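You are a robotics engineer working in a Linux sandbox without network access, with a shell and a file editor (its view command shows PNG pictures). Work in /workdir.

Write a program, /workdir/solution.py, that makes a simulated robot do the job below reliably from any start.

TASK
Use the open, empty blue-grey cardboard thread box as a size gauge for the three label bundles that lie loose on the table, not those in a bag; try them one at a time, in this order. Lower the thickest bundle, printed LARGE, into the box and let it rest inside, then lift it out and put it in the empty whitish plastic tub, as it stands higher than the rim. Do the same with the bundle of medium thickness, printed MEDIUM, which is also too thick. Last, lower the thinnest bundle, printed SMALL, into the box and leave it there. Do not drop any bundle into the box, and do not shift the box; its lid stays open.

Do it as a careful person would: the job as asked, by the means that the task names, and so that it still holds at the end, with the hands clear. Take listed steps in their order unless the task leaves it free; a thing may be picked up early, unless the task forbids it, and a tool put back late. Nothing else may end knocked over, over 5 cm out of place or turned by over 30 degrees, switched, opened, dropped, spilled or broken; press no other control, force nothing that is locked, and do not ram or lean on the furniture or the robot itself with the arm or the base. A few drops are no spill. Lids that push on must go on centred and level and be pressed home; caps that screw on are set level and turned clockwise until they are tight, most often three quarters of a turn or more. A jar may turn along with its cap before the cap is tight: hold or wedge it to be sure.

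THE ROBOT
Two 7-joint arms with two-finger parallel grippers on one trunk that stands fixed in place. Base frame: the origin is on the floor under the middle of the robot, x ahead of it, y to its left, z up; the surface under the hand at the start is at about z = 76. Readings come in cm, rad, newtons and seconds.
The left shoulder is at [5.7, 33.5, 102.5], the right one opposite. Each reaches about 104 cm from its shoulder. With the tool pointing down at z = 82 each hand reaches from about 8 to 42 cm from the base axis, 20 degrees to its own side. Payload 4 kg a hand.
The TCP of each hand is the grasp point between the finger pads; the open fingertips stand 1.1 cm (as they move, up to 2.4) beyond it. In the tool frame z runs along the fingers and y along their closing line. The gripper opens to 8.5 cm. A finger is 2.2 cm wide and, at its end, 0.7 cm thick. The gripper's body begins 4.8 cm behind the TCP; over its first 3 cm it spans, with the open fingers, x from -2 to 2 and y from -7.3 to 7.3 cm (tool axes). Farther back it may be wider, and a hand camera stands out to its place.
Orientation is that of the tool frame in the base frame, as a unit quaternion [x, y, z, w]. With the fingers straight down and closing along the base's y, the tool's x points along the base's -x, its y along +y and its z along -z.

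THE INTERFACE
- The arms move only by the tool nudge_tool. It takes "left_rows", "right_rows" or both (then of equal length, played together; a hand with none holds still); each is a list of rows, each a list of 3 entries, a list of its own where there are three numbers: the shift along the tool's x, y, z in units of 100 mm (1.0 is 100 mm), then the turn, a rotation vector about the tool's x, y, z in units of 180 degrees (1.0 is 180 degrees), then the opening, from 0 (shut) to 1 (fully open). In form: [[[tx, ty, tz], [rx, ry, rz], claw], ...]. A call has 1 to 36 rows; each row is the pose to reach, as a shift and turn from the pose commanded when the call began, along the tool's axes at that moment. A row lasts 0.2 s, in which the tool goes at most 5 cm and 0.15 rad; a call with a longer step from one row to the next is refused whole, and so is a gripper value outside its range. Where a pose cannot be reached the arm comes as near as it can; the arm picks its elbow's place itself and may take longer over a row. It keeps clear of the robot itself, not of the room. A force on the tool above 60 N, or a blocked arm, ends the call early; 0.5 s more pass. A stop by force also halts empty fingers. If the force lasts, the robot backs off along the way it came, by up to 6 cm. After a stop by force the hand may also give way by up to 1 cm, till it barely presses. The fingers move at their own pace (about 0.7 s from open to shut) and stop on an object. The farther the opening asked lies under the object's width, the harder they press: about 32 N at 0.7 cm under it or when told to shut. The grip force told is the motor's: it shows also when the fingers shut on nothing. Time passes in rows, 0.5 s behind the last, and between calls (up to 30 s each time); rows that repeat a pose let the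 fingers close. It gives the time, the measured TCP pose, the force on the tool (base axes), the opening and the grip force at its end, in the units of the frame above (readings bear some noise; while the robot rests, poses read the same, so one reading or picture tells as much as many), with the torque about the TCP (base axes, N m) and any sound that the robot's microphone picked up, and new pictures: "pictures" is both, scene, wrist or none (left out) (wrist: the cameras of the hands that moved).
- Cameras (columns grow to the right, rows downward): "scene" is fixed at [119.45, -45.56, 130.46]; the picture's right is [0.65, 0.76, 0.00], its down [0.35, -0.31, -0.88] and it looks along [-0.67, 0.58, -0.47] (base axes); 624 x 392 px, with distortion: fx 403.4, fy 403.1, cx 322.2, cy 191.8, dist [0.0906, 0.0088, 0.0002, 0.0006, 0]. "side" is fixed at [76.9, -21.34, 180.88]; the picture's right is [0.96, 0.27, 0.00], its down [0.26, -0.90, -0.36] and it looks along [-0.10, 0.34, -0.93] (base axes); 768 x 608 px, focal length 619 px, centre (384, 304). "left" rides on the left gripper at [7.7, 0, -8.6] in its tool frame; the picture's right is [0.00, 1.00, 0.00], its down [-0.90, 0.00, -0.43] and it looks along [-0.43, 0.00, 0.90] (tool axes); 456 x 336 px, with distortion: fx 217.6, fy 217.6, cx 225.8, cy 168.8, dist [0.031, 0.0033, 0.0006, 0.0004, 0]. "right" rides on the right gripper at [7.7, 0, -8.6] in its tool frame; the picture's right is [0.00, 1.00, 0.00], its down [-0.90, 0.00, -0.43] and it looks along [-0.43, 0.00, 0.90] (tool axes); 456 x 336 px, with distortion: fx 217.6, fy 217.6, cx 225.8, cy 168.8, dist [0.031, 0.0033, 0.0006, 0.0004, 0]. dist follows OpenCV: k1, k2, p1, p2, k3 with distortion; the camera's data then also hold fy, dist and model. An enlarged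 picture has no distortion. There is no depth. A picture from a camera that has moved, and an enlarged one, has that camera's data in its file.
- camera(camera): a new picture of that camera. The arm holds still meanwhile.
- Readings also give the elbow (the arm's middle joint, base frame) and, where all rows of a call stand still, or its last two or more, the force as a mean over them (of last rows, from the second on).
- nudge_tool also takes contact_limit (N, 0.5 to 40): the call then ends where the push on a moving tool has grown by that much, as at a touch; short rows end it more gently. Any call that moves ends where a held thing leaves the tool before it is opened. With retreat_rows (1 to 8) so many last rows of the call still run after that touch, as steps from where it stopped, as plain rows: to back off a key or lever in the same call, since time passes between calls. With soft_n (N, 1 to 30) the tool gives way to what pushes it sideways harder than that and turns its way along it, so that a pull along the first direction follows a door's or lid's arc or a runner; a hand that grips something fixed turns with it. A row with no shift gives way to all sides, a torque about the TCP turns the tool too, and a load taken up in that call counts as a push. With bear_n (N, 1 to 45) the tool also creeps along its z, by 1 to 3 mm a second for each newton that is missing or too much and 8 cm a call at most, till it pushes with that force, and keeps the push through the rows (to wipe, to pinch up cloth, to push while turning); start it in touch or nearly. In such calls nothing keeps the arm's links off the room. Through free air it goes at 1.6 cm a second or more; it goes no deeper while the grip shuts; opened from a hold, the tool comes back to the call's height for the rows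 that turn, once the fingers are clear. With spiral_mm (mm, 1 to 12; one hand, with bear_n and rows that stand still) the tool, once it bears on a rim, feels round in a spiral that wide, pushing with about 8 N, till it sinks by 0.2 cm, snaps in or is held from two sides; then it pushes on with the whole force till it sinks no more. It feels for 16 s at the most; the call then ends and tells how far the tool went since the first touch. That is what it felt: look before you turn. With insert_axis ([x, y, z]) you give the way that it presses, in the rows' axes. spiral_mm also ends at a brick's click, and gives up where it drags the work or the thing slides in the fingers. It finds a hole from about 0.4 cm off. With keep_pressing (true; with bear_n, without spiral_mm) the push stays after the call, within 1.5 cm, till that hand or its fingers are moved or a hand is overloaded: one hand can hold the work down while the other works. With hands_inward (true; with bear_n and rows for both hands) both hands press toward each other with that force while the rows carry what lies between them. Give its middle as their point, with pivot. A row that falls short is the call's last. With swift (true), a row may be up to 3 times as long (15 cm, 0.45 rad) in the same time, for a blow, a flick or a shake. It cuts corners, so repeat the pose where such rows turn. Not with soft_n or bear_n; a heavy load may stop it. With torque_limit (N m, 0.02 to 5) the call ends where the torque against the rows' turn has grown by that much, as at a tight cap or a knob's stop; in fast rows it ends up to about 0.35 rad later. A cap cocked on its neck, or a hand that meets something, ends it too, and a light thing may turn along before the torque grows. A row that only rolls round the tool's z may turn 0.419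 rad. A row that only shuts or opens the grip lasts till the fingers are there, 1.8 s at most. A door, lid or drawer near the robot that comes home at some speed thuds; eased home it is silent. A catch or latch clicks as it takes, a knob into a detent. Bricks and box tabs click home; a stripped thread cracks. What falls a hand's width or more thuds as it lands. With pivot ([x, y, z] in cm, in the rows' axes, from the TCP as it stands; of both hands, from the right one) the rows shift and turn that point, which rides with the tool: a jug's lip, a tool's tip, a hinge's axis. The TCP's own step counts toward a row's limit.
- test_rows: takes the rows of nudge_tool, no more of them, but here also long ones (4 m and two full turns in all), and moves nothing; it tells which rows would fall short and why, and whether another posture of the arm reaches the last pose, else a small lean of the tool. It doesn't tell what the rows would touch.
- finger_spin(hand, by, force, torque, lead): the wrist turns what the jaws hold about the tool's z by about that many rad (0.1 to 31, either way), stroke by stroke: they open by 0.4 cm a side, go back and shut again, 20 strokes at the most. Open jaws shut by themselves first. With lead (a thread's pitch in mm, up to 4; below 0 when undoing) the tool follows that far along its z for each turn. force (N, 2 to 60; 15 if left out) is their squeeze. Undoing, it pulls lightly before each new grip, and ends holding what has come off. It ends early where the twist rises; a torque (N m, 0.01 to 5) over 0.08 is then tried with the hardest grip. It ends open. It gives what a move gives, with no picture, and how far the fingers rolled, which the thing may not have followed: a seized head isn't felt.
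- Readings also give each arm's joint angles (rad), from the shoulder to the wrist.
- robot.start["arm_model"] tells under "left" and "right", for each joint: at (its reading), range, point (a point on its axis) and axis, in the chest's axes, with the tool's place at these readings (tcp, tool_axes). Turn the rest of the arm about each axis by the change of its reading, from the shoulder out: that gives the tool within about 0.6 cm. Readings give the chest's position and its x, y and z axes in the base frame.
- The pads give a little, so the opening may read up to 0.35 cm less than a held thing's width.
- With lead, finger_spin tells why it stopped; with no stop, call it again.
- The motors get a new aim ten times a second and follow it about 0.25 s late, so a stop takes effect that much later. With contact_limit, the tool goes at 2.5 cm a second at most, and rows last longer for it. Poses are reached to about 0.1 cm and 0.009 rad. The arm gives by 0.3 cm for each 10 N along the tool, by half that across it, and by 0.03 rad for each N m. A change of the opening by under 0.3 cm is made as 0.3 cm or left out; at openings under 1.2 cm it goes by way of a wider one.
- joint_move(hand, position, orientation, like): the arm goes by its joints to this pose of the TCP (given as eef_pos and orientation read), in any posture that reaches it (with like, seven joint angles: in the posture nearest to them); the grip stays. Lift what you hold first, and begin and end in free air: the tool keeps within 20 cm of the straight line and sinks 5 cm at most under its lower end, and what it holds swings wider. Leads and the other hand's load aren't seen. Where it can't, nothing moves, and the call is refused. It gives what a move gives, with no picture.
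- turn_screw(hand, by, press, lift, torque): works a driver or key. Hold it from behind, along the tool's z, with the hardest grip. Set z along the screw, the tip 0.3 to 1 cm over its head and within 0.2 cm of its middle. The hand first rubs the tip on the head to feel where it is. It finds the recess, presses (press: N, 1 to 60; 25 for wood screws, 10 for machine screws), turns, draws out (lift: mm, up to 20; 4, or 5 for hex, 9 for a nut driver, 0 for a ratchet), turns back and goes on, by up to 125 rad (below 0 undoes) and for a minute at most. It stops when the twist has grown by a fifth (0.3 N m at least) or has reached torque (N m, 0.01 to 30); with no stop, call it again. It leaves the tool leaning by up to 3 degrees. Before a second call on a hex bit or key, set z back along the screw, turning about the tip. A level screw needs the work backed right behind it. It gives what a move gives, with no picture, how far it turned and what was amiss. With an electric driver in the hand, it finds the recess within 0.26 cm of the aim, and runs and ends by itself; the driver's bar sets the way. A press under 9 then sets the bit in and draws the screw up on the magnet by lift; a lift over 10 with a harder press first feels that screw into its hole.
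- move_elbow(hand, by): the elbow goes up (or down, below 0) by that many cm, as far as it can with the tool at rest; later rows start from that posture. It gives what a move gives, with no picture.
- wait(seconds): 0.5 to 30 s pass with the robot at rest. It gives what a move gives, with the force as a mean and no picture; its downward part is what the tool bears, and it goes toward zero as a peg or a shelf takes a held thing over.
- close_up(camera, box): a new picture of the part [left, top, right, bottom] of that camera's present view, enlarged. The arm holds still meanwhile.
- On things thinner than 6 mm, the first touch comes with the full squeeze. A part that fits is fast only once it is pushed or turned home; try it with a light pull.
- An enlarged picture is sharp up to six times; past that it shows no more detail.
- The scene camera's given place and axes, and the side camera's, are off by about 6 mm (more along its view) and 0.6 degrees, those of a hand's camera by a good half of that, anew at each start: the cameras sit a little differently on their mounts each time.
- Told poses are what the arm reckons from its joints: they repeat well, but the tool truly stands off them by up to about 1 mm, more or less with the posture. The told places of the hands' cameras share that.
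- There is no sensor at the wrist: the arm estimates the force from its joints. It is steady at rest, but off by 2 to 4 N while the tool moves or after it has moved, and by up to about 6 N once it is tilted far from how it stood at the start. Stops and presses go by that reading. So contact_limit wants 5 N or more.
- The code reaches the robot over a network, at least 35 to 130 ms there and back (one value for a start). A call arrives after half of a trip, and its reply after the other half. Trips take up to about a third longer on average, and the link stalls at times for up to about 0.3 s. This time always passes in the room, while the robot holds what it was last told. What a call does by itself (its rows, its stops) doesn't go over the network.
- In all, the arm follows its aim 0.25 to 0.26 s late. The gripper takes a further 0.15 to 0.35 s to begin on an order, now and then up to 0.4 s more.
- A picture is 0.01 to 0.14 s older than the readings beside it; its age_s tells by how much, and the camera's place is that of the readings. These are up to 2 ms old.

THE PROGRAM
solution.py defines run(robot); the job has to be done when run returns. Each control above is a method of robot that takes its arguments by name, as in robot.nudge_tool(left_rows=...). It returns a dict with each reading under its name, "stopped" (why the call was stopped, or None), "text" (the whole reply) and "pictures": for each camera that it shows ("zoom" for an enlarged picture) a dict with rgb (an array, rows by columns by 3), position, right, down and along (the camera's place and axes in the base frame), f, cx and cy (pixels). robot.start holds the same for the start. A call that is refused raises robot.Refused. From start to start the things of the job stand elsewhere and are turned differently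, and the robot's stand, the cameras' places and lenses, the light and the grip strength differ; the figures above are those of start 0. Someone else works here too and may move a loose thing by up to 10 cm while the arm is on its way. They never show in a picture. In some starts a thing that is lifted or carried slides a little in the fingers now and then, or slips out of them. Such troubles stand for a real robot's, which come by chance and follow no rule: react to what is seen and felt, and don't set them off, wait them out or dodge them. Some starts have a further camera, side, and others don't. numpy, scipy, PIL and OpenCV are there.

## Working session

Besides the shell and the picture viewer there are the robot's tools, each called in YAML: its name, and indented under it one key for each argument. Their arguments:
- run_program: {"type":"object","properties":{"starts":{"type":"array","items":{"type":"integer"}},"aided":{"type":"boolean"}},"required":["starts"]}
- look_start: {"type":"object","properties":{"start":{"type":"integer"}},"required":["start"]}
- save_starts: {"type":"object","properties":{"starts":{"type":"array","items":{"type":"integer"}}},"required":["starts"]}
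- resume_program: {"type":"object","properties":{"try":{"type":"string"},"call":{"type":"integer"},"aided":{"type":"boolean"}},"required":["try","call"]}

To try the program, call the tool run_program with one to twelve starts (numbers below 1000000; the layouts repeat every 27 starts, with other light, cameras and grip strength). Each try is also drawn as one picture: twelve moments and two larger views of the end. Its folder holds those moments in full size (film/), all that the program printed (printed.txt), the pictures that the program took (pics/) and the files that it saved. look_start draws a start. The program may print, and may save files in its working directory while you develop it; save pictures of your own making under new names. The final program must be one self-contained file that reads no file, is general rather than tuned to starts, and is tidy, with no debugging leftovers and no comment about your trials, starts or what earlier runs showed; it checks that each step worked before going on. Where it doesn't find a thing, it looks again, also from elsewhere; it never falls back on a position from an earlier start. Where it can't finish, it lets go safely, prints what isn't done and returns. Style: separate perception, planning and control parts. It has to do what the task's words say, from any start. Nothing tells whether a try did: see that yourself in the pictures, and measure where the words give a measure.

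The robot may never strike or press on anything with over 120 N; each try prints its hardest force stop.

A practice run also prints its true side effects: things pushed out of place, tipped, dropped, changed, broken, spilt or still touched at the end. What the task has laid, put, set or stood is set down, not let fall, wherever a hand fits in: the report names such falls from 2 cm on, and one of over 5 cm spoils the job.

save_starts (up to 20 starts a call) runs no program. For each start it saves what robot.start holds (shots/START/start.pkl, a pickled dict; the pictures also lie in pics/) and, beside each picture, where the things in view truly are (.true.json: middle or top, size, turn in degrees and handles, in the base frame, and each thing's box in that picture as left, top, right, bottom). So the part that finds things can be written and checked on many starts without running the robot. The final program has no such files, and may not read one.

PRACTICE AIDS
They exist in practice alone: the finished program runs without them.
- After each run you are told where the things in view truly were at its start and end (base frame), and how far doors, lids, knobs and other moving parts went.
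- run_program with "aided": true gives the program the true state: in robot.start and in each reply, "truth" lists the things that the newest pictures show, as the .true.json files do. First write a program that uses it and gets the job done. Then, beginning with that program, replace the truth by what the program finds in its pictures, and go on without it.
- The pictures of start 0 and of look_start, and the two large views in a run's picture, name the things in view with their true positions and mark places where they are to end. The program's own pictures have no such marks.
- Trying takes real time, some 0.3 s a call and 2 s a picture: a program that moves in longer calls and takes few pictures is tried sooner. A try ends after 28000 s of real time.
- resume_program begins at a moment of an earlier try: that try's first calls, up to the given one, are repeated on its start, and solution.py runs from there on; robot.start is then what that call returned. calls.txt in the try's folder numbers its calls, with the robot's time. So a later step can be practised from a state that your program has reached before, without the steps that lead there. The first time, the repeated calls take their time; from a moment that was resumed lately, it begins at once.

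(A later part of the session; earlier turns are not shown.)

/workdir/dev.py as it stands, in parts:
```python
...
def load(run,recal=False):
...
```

```bash
cd /workdir && ls runs/023_start78/pics runs/023_start78/film; grep -n "touched something" -B40 -A25 solution.py | head -150
```

```text
runs/023_start78/film:
00_0s.png
01_27s.png
02_52s.png
03_84s.png
04_112s.png
05_141s.png
06_182s.png
07_227s.png
08_292s.png
09_386s.png
10_477s.png
11_577s.png

runs/023_start78/pics:
000_left.json
000_left.png
000_right.json
000_right.png
000_scene.json
000_scene.png
000_side.json
000_side.png
005_left.json
005_left.png
009_left.json
009_left.png
012_left.json
012_left.png
016_left.json
016_left.png
020_left.json
020_left.png
026_right.json
026_right.png
030_right.json
030_right.png
033_right.json
033_right.png
037_right.json
037_right.png
041_right.json
041_right.png
045_right.json
045_right.png
048_right.json
048_right.png
052_right.json
052_right.png
056_right.json
056_right.png
059_right.json
059_right.png
063_right.json
063_right.png
070_right.json
070_right.png
086_right.json
086_right.png
090_right.json
090_right.png
093_right.json
093_right.png
097_right.json
097_right.png
100_right.json
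100_right.png
103_right.json
103_right.png
110_right.json
110_right.png
119_right.json
119_right.png
127_right.json
127_right.png
131_right.json
131_right.png
134_right.json
134_right.png
139_right.json
139_right.png
156_left.json
156_left.png
159_left.json
159_left.png
162_left.json
162_left.png
168_left.json
168_left.png
177_left.json
177_left.png
181_left.json
181_left.png
189_left.json
189_left.png
192_left.json
192_left.png
195_left.json
195_left.png
199_left.json
199_left.png
202_left.json
202_left.png
206_left.json
206_left.png
212_left.json
212_left.png
229_right.json
229_right.png
232_right.json
232_right.png
235_right.json
235_right.png
238_right.json
238_right.png
241_right.json
241_right.png
244_right.json
244_right.png
250_right.json
250_right.png
259_right.json
259_right.png
266_right.json
266_right.png
270_right.json
270_right.png
273_right.json
273_right.png
277_right.json
277_right.png
292_left.json
292_left.png
295_left.json
295_left.png
298_left.json
298_left.png
301_left.json
301_left.png
304_left.json
304_left.png
307_left.json
307_left.png
313_left.json
313_left.png
321_left.json
321_left.png
324_left.json
324_left.png
332_left.json
332_left.png
335_left.json
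335_left.png
338_left.json
338_left.png
342_right.json
342_right.png
345_right.json
345_right.png
349_right.json
349_right.png
353_right.json
353_right.png
361_right.json
361_right.png
369_right.json
369_right.png
372_right.json
372_right.png
375_right.json
375_right.png
1163-
1164-# ======================================================================================
1165-# The job
1166-# ======================================================================================
1167-
1168-# Looks over the table: x, y toward the arm's own side, distance, roll and lean (in degrees)
1169-SURVEY = [(54, 0, 40, -85, 0), (42, 10, 45, 0, 25), (66, 18, 45, 0, 25), (86, 14, 42, 0, 25), (54, 10, 40, 75, 0)]
1170-SURVEY_SHIFTS = [(0, 0), (-6, -9), (6, 10)]
1171-CLOSE = 27.0            # the camera's distance for a close look
1172-HOVER = 5.0             # height over a pick or a place at which the hand waits and looks
1173-REST = 2.0              # s that a bundle rests in the box
1174-ATTEMPTS = 16
1175-
1176-
1177-class Job:
1178-    def __init__(self, robot):
1179-        self.robot = robot
1180-        self.arms = {hand: Arm(robot, hand) for hand in SIDES}
1181-        self.reaches = {hand: arm.reach for hand, arm in self.arms.items()}
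1182-        self.at_work = self.arms["left"]    # the arm that moves; the other waits out of its way
1183-        self.upset = False                  # whether that arm has yet to recover from a setback
1184-        self.scene = None
1185-        self.last_look = None, None, []     # the hand, the bundle's name and the views of the last close look
1186-        self.print_area = 0.0               # how much print the tub showed when last looked into
1187-        self.detours = 0                    # how often the present step has laid its bundle on the table
1188-        self.to_do = [(name, place) for name in Bundle.THICKNESS for place in ("box", "tub")][:-1]
1189-
1190-    # ---- Getting about ----
1191-
1192-    def travel(self, arm, goal):
1193-        """Go to a pose: over the things on the table, and feeling the way down among them."""
1194-        over_start = over_goal = goal
1195-        if self.scene:
1196-            name = arm.load.name if arm.load else None
1197-            over_start, over_goal = plan_route(self.scene, arm.reach, arm.tool, goal, arm.points, name)
1198-        for waypoint in (over_start, over_goal):
1199-            if not arm.is_at(waypoint):
1200-                arm.move(waypoint)
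1201-        arm.expect_at(over_goal)
1202-        if not arm.is_at(goal) and arm.feel(goal):
1203:            raise Setback(f"the {arm.hand} hand touched something on its way down")
1204-
1205-    def park(self, arm):
1206-        if not arm.is_at(arm.reach.parking, 2):
1207-            self.at_work = arm
1208-            self.travel(arm, arm.reach.parking)
1209-
1210-    def park_both(self):
1211-        for arm in self.arms.values():
1212-            self.park(arm)
1213-        return True
1214-
1215-    def use(self, hand):
1216-        """An arm, once the other is out of its way."""
1217-        for arm in self.arms.values():
1218-            if arm.hand != hand:
1219-                self.park(arm)
1220-        self.at_work = self.arms[hand]
1221-        return self.at_work
1222-
1223-    def straighten_arms(self):
1224-        """Bring each arm into the posture that the plans count on."""
1225-        for arm in self.arms.values():
1226-            if arm.is_wound_up:
1227-                self.use(arm.hand).unwind()
1228-        return True
--
1309-        found = find_bundles(views, low, high, TABLE_Z, known)
1310-        if np.all((low < box.centre[:2]) & (box.centre[:2] < high)):
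1311-            boxed = find_bundles(views, box.centre[:2] - 9, box.centre[:2] + 9, box.floor, known)
1312-            found.update({bundle.name: bundle for bundle in boxed.values() if box.holds(bundle)})
1313-        found = {bundle.name: bundle for bundle in found.values() if not self.scene.tub.surrounds(bundle.centre)}
1314-        for bundle in found.values():
1315-            strayed = np.linalg.norm(bundle.centre - known[bundle.name].centre)
1316-            if bundle.name == name or (bundle.lies_flat and strayed < STRAY + 2):
1317-                known[bundle.name] = bundle
1318-        return name in found
1319-
1320-    def locate_bundle(self, arm, name):
1321-        """Find a bundle from close by; where it is gone, look for it from farther off. Tells if it was found."""
1322-        self.last_look = None, None, []
1323-        for shift in SURVEY_SHIFTS:
1324-            centre = self.scene.bundles[name].centre
1325-            views = self.look_at(self.use(arm.hand), centre)
1326-            if self.spot_bundle(name, views, centre[:2] - 16, centre[:2] + 16):
1327-                self.last_look = arm.hand, name, views
1328-                return True
1329-            if not self.spot_bundle(name, self.look_at(arm, centre, 1.5 * CLOSE), centre[:2] - 28, centre[:2] + 28):
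1330-                self.spot_bundle(name, self.look_over_table(shift), *WORK_AREA)
1331-        return False
1332-
1333-    # ---- Picking and placing ----
1334-
1335-    def pick(self, arm, name, grasp):
1336-        """Take a bundle where the last close look showed it, if it is still there."""
1337-        bundle, views = self.scene.bundles[name], self.last_look[2]
1338-        self.last_look = None, None, []
1339-        tool = grasp.tool_for(bundle.frame)
1340-        hover = arm.reach.raised(tool, tool[2, 3] + HOVER)
1341-        arm.set_opening(grasp.width + approach_play(self.scene, bundle))
1342-        self.travel(arm, hover)
1343-        view = arm.look()
1344-        if max(agreement([view, earlier], bundle.centre, bundle.top) for earlier in views) < 0.5:
1345-            raise Setback(f"{name} no longer lies where it was seen")
1346-        if arm.feel(tool):
1347-            if arm.tool[2, 3] > tool[2, 3] + 0.4:
1348-                self.scene.bumps.append(tool)
1349:                raise Setback(f"the fingers touched something over {name}")
1350-            arm.move(shifted(arm.tool, 0.4 * UP))
1351-        arm.grip(name, grasp)
1352-        arm.move(hover)
1353-
1354-    def let_go(self, arm, way_out):
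1355-        bundle = arm.carried
1356-        self.scene.bundles[bundle.name] = bundle
1357-        arm.set_opening(arm.gap + RELEASE_PLAY)
1358-        arm.move(way_out)
1359-
1360-    def set_down(self, arm, place, leeway=1.5):
1361-        """Lower the load until it bears on what is under it, at most `leeway` too early, and let go."""
1362-        hover, below = arm.tool, shifted(place, -1.5 * UP)
1363-        touched = arm.feel(below, creep=2.1)
1364-        if touched and arm.tool[2, 3] > place[2, 3] + 0.4:
1365-            touched = arm.feel(below, creep=2.1)
1366-        if not touched:
1367-            raise Setback(f"nothing was felt under {arm.load.name}")
1368-        if arm.tool[2, 3] > place[2, 3] + leeway:
1369:            raise Setback(f"{arm.load.name} touched something too early")
1370-        self.let_go(arm, hover)
1371-
1372-    def lay_on_table(self, arm, place, leeway=1.5):
1373-        self.travel(arm, arm.reach.raised(place, place[2, 3] + HOVER))
1374-        self.set_down(arm, place, leeway)
1375-
1376-    def lay_in_box(self, arm, place):
1377-        box = self.scene.box
1378-        self.travel(arm, arm.reach.raised(place, place[2, 3] + HOVER))
1379-        seen, share = fit_box([arm.look()], box)
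1380-        if share < 0.4 or np.linalg.norm(seen.centre - box.centre) > 1.2:
1381-            self.locate_box(arm)
1382-            place = self.scene.box.frame @ np.linalg.inv(box.frame) @ place
1383-            self.travel(arm, arm.reach.raised(place, place[2, 3] + HOVER))
1384-        self.set_down(arm, place)
1385-
1386-    def sees_tub_in_place(self, arm):
1387-        """Whether one look from where the hand is shows the tub about where it was; takes note of its place."""
1388-        seen = fit_tub([arm.look()], self.scene.tub)
1389-        if not seen or np.linalg.norm(seen.centre - self.scene.tub.centre) > 1.0:
1390-            return False
1391-        self.scene.move_tub(seen)
```

View /workdir/runs/023_start78/film.png

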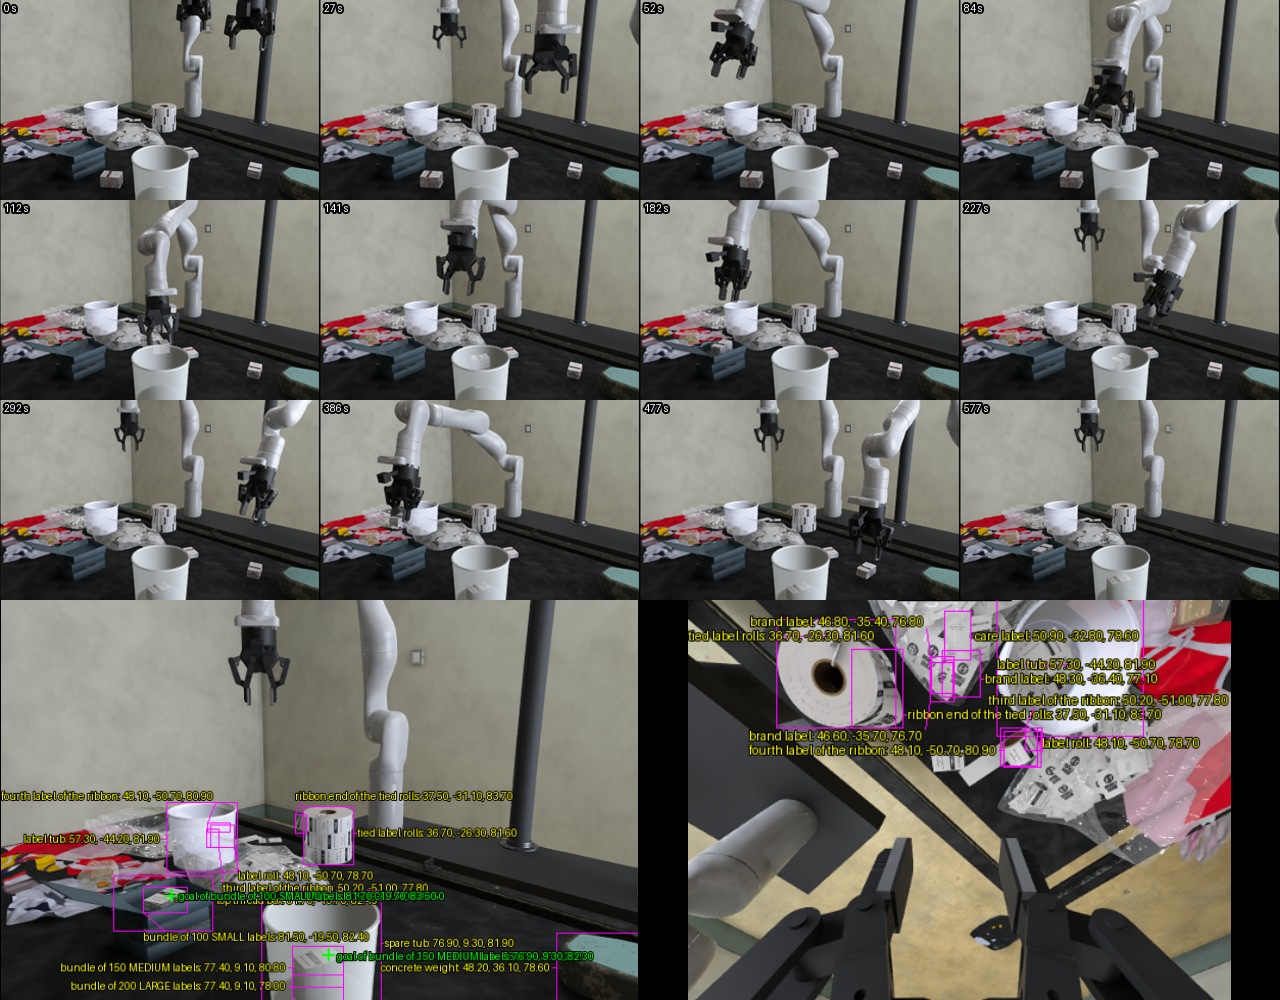

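```bash
cd /workdir && python3 - <<'E'
import json,glob,cv2,numpy as np
fs=sorted(glob.glob('runs/023_start78/pics/*_left.json'))
ims=[]
for f in fs:
    n=int(f.split('/')[-1][:3])
    if 150<n<215:
        d=json.load(open(f))
        print(n,{k:(np.round(v,2).tolist() if isinstance(v,list) else v) for k,v in d.items() if k in('position','along','time_s','age_s')})
        im=cv2.imread(f[:-4]+'png'); cv2.putText(im,str(n),(5,20),0,0.7,(0,0,255),2); ims.append(im)
ims=ims[:12]
while len(ims)<12: ims.append(np.zeros_like(ims[0]))
cv2.imwrite('/tmp/m78.png',np.vstack([np.hstack(ims[i:i+4]) for i in range(0,12,4)]))
E
grep -n "def feel" -A32 solution.py
```

```text
156 {'position': [65.27, 5.12, 104.8], 'along': [-0.01, 0.01, -1.0], 'age_s': 0.082}
159 {'position': [69.31, -6.32, 102.96], 'along': [-0.3, 0.19, -0.93], 'age_s': 0.097}
162 {'position': [57.27, -7.59, 104.77], 'along': [-0.01, 0.01, -1.0], 'age_s': 0.104}
168 {'position': [73.3, -2.65, 93.83], 'along': [-0.43, -0.01, -0.9], 'age_s': 0.092}
177 {'position': [82.0, 7.6, 105.02], 'along': [-0.26, 0.09, -0.96], 'age_s': 0.094}
181 {'position': [82.53, 7.4, 100.88], 'along': [-0.25, 0.09, -0.96], 'age_s': 0.093}
189 {'position': [76.36, 15.93, 109.76], 'along': [-0.0, 0.01, -1.0], 'age_s': 0.107}
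192 {'position': [79.09, 8.68, 109.13], 'along': [-0.22, 0.07, -0.97], 'age_s': 0.11}
195 {'position': [72.37, 4.28, 109.75], 'along': [-0.01, 0.01, -1.0], 'age_s': 0.08}
199 {'position': [45.28, 14.24, 104.0], 'along': [-0.1, 0.03, -0.99], 'age_s': 0.105}
202 {'position': [55.81, 19.21, 101.56], 'along': [-0.42, 0.12, -0.9], 'age_s': 0.099}
206 {'position': [49.57, 28.67, 105.57], 'along': [-0.1, 0.04, -0.99], 'age_s': 0.09}
212 {'position': [57.02, 24.01, 92.41], 'along': [-0.41, -0.12, -0.9], 'age_s': 0.084}
1131:    def feel(self, goal, creep=0.0):
1132-        """Go straight to a nearby pose, the last `creep` cm very slowly; tells whether a touch ended it."""
1133-        length = np.linalg.norm(goal[:3, 3] - self.tool[:3, 3])
1134-        slow = np.arange(0, min(creep, length), 0.1)
1135-        to_go = np.concatenate([slow, np.arange(0.1 * len(slow), length + 0.01, 0.4)])[::-1]
1136-        way = self.reach.between(self.tool, goal, 1 - to_go / max(length, 0.01))
1137-        for first in range(0, len(way), self.MAX_ROWS):
1138-            if self.play(way[first:first + self.MAX_ROWS], contact_limit=self.TOUCH):
1139-                return True
1140-            self.expect_at(way[:first + self.MAX_ROWS][-1])
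1141-        return False
1142-
1143-    def set_opening(self, opening):
1144-        self.load, self.lost, self.opening = None, None, min(opening, FULL_GAP)
1145-        self.play([self.tool])
1146-
1147-    def grip(self, name, grasp):
1148-        """Shut the fingers on a bundle, and check by their gap that they have it."""
1149-        self.set_opening(grasp.width - self.SQUEEZE)
1150-        if abs(self.gap - grasp.width) > 0.45:
1151-            raise Setback(f"the fingers stopped at {self.gap:.1f} cm, not on {name}")
1152-        self.load = Bundle(name, grasp.hold)
1153-
1154-    def look(self):
1155-        """A view from the hand's camera, once the arm has come to rest."""
1156-        self.readings = self.robot.wait(seconds=0.5)
1157-        hiders = [np.array([(x, y, z) for x in span for y, z in polygon]) for span, polygon in hand_parts(self.gap)[:7]]
1158-        if self.load:
1159-            hiders.append(to_base(self.load.frame, block_corners(self.load.half + 0.5)))
1160-        picture = self.robot.camera(camera=self.hand)["pictures"][self.hand]
1161-        return View(picture, self.mount, [to_base(self.tool, corners) for corners in hiders])
1162-
1163-
```

View /tmp/m78.png

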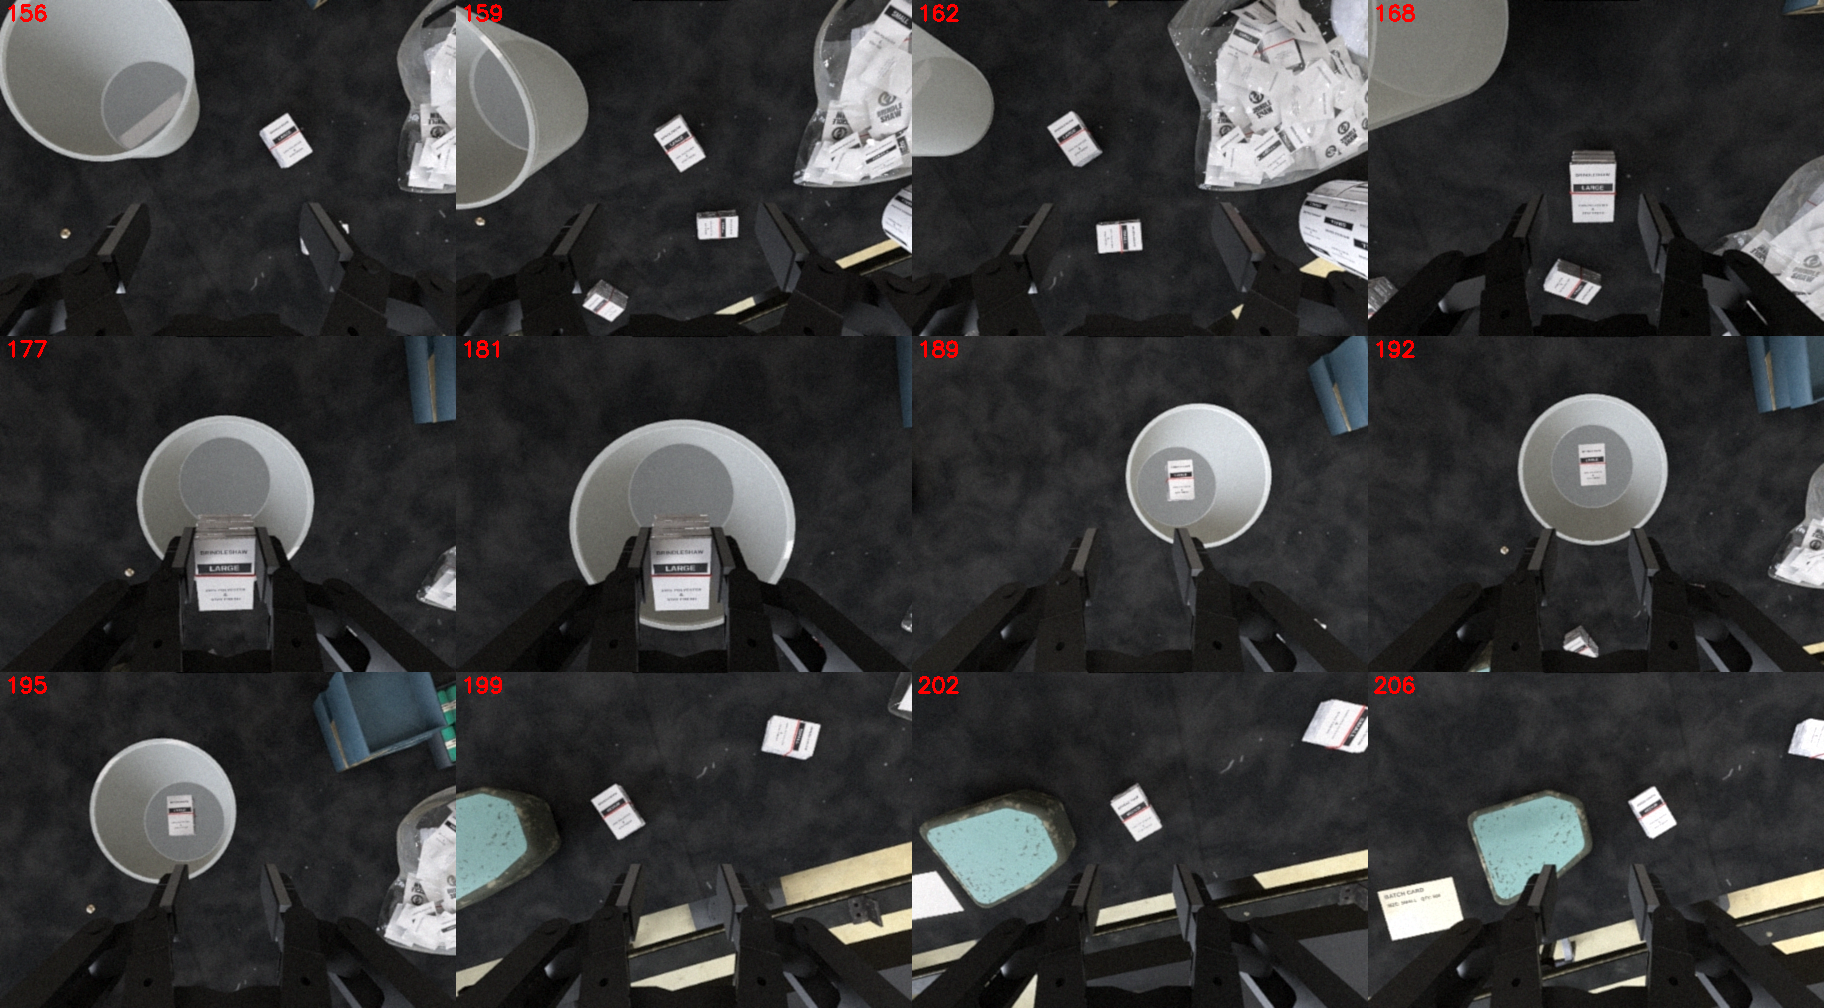

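```bash
cd /workdir && python3 - <<'E'
import json,glob,cv2,numpy as np
ims=[]
for n in ['212_left','229_right','232_right','235_right']:
    im=cv2.imread(f'runs/023_start78/pics/{n}.png'); cv2.putText(im,n,(5,20),0,0.7,(0,0,255),2); ims.append(im)
cv2.imwrite('/tmp/m78b.png',np.hstack(ims))
ends=[]
for s in [67,68,69,70,71,72,74,78,84,89,92,109]:
    fs=sorted(glob.glob(f'runs/023_start{s}/film/*.png'))
    im=cv2.imread(fs[-1]); im=cv2.resize(im,(624,392)); cv2.putText(im,str(s),(5,25),0,0.9,(0,0,255),2); ends.append(im)
cv2.imwrite('/tmp/ends.png',np.vstack([np.hstack(ends[i:i+3]) for i in range(0,12,3)]))
E
for s in 67 68 69 70 71 72 74 78 84 89 92 109; do echo "== $s"; cat runs/023_start$s/printed.txt; cmp runs/023_start$s/solution.py solution.py; done; grep -nE "open\(|pickle|imwrite|truth|debug|np\.load|np\.save" solution.py
```

```text
== 67
LARGE rests in the box, its top 1.1 cm above the rim
LARGE lies in the tub
MEDIUM rests in the box, its top 0.3 cm above the rim
MEDIUM lies in the tub
SMALL rests in the box, its top 0.4 cm below the rim
Done: LARGE and MEDIUM are in the tub, SMALL is in the box
== 68
LARGE rests in the box, its top 1.1 cm above the rim
LARGE lies in the tub
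the fingers stopped at 2.5 cm, not on MEDIUM
MEDIUM rests in the box, its top 0.3 cm above the rim
MEDIUM lies in the tub
SMALL rests in the box, its top 0.5 cm below the rim
Done: LARGE and MEDIUM are in the tub, SMALL is in the box
== 69
LARGE rests in the box, its top 1.1 cm above the rim
LARGE lies in the tub
MEDIUM rests in the box, its top 0.4 cm above the rim
MEDIUM lies in the tub
SMALL no longer lies where it was seen
SMALL rests in the box, its top 0.5 cm below the rim
Done: LARGE and MEDIUM are in the tub, SMALL is in the box
== 70
LARGE rests in the box, its top 1.1 cm above the rim
LARGE lies in the tub
MEDIUM rests in the box, its top 0.4 cm above the rim
MEDIUM lies in the tub
SMALL rests in the box, its top 0.5 cm below the rim
Done: LARGE and MEDIUM are in the tub, SMALL is in the box
== 71
LARGE rests in the box, its top 1.1 cm above the rim
LARGE lies in the tub
MEDIUM no longer lies where it was seen
MEDIUM rests in the box, its top 0.3 cm above the rim
MEDIUM lies in the tub
SMALL rests in the box, its top 0.5 cm below the rim
Done: LARGE and MEDIUM are in the tub, SMALL is in the box
== 72
LARGE rests in the box, its top 1.1 cm above the rim
LARGE lies in the tub
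MEDIUM no longer lies where it was seen
MEDIUM rests in the box, its top 0.3 cm above the rim
MEDIUM lies in the tub
SMALL rests in the box, its top 0.5 cm below the rim
Done: LARGE and MEDIUM are in the tub, SMALL is in the box
== 74
LARGE rests in the box, its top 1.1 cm above the rim
LARGE lies in the tub
MEDIUM rests in the box, its top 0.3 cm above the rim
MEDIUM lies in the tub
SMALL rests in the box, its top 0.5 cm below the rim
Done: LARGE and MEDIUM are in the tub, SMALL is in the box
== 78
LARGE rests in the box, its top 1.2 cm above the rim
LARGE lies in the tub
the left hand touched something on its way down
MEDIUM rests in the box, its top 0.3 cm above the rim
MEDIUM lies in the tub
SMALL rests in the box, its top 0.5 cm below the rim
Done: LARGE and MEDIUM are in the tub, SMALL is in the box
== 84
LARGE rests in the box, its top 1.1 cm above the rim
LARGE lies in the tub
MEDIUM rests in the box, its top 0.3 cm above the rim
MEDIUM lies in the tub
SMALL no longer lies where it was seen
SMALL rests in the box, its top 0.4 cm below the rim
Done: LARGE and MEDIUM are in the tub, SMALL is in the box
== 89
LARGE rests in the box, its top 1.2 cm above the rim
LARGE lies in the tub
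MEDIUM rests in the box, its top 0.3 cm above the rim
MEDIUM lies in the tub
SMALL rests in the box, its top 0.5 cm below the rim
Done: LARGE and MEDIUM are in the tub, SMALL is in the box
== 92
LARGE rests in the box, its top 1.1 cm above the rim
LARGE lies in the tub
MEDIUM rests in the box, its top 0.3 cm above the rim
MEDIUM lies in the tub
SMALL rests in the box, its top 0.4 cm below the rim
Done: LARGE and MEDIUM are in the tub, SMALL is in the box
== 109
LARGE rests in the box, its top 1.1 cm above the rim
LARGE lies in the tub
MEDIUM no longer lies where it was seen
MEDIUM rests in the box, its top 0.4 cm above the rim
MEDIUM lies in the tub
SMALL rests in the box, its top 0.5 cm below the rim
Done: LARGE and MEDIUM are in the tub, SMALL is in the box
```

View /tmp/m78b.png

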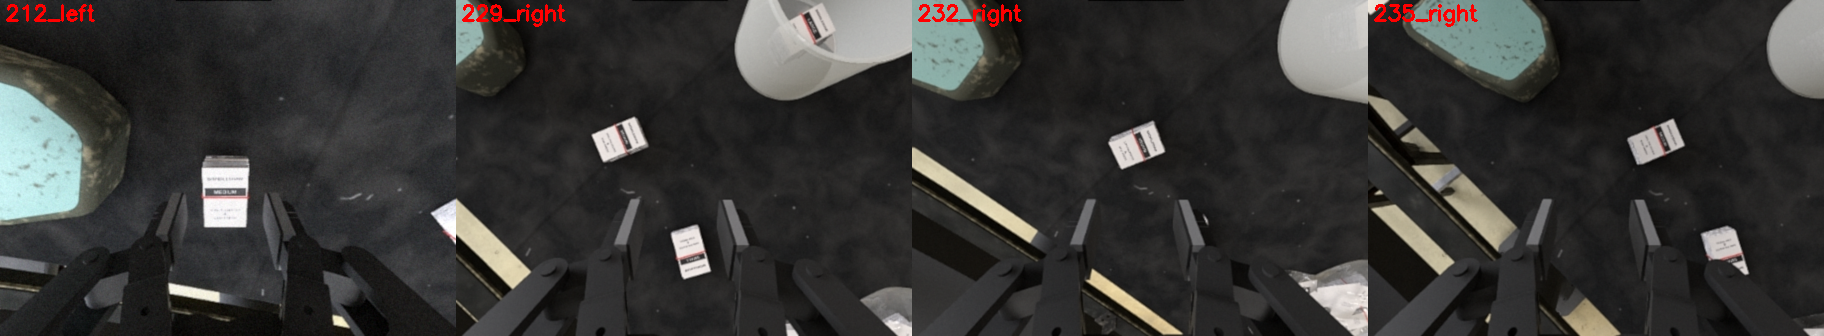

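View /tmp/ends.png

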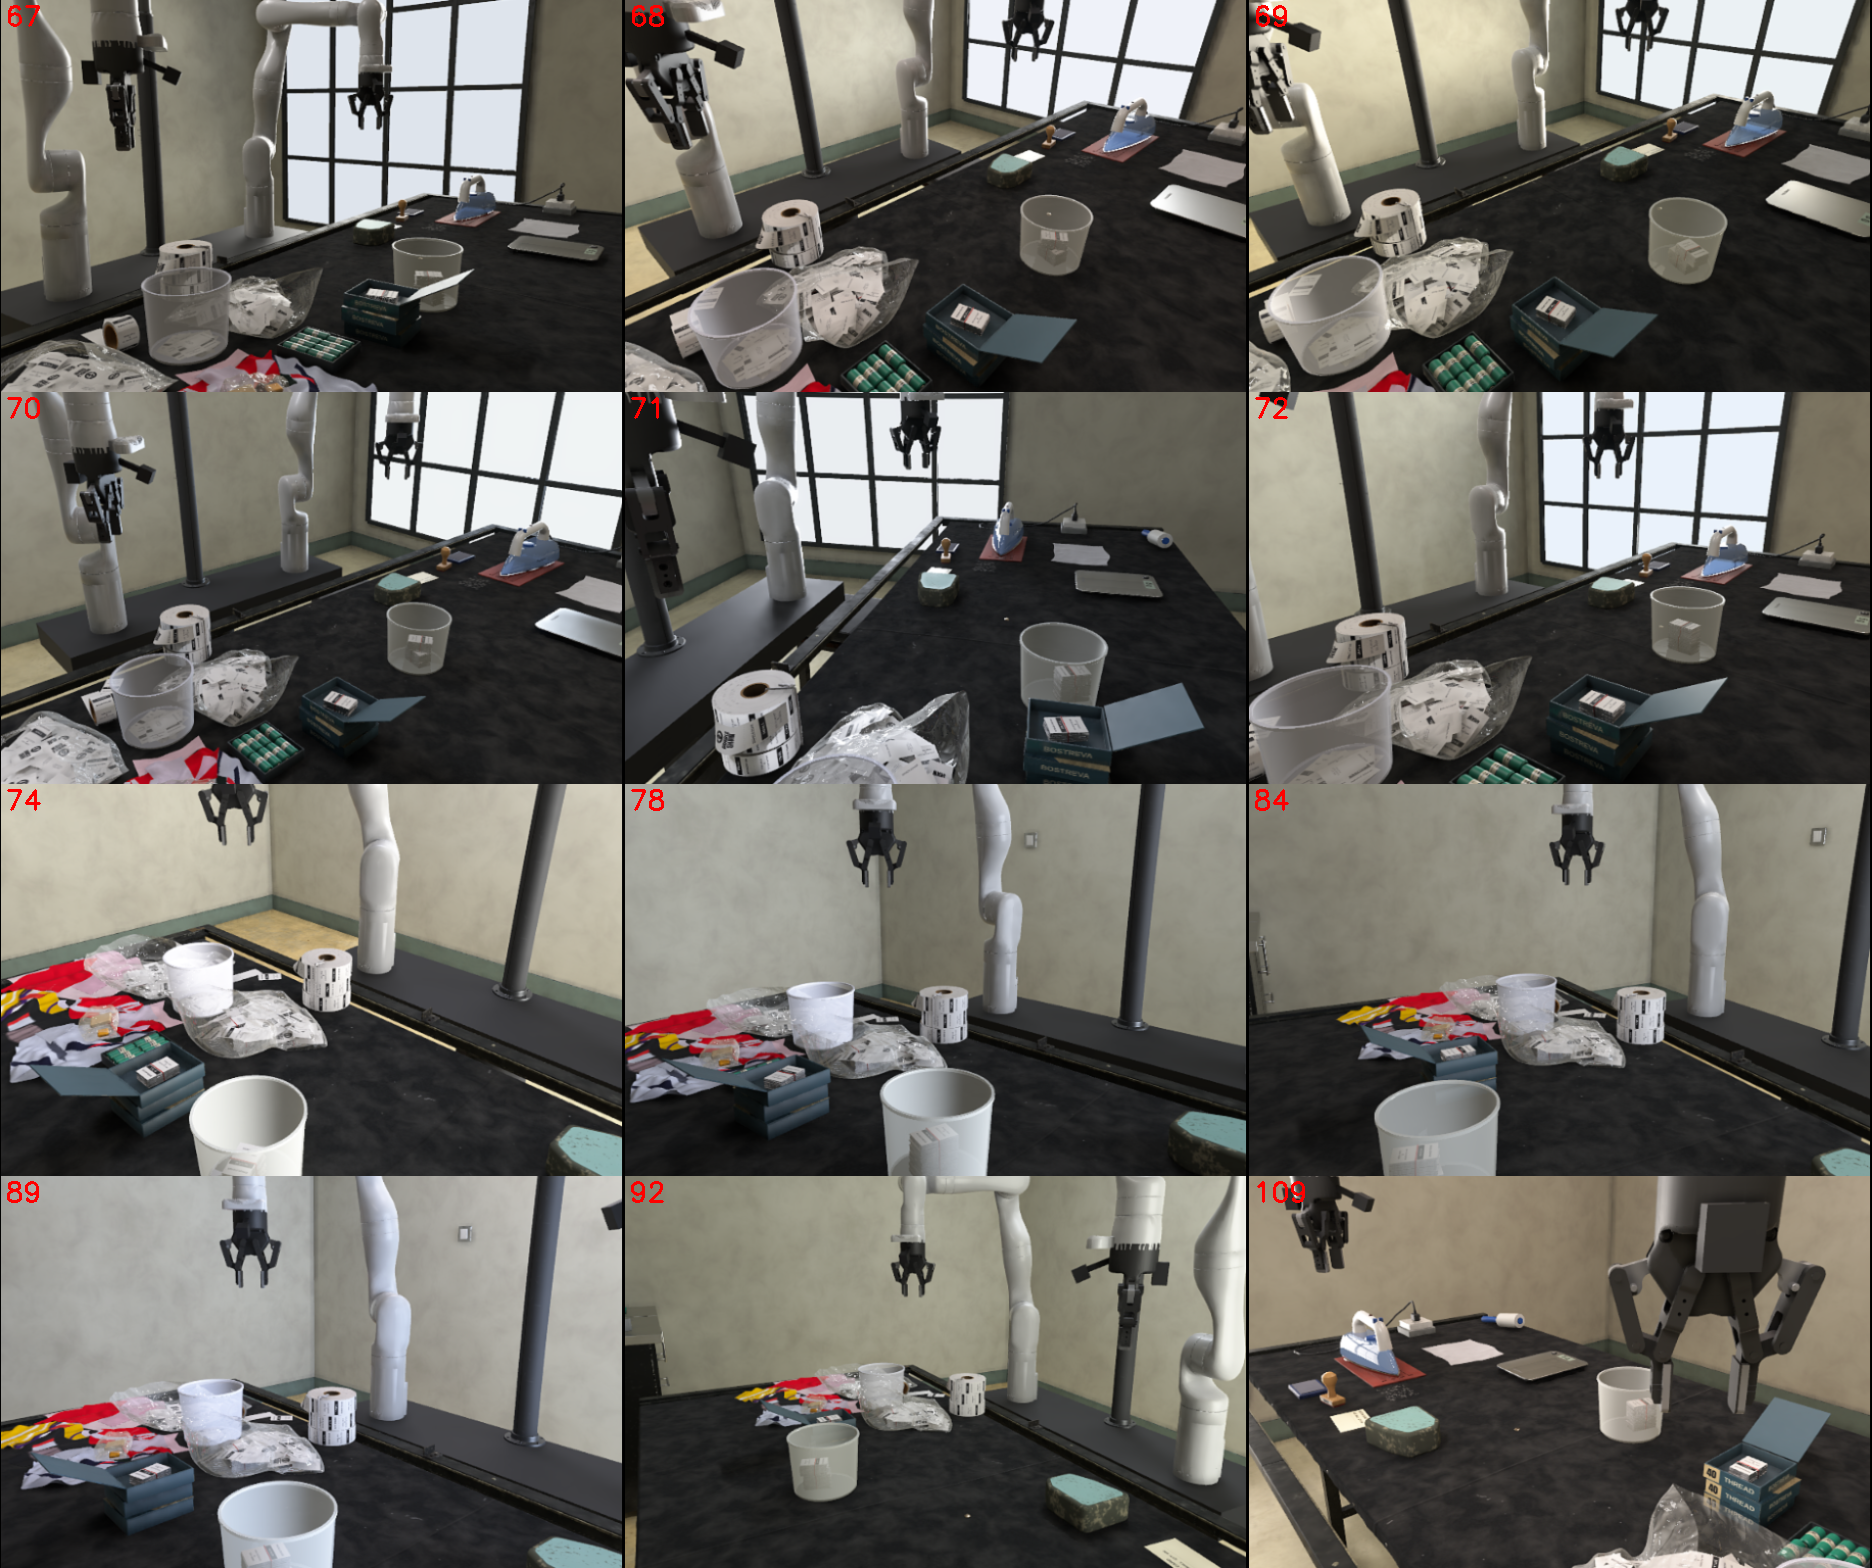

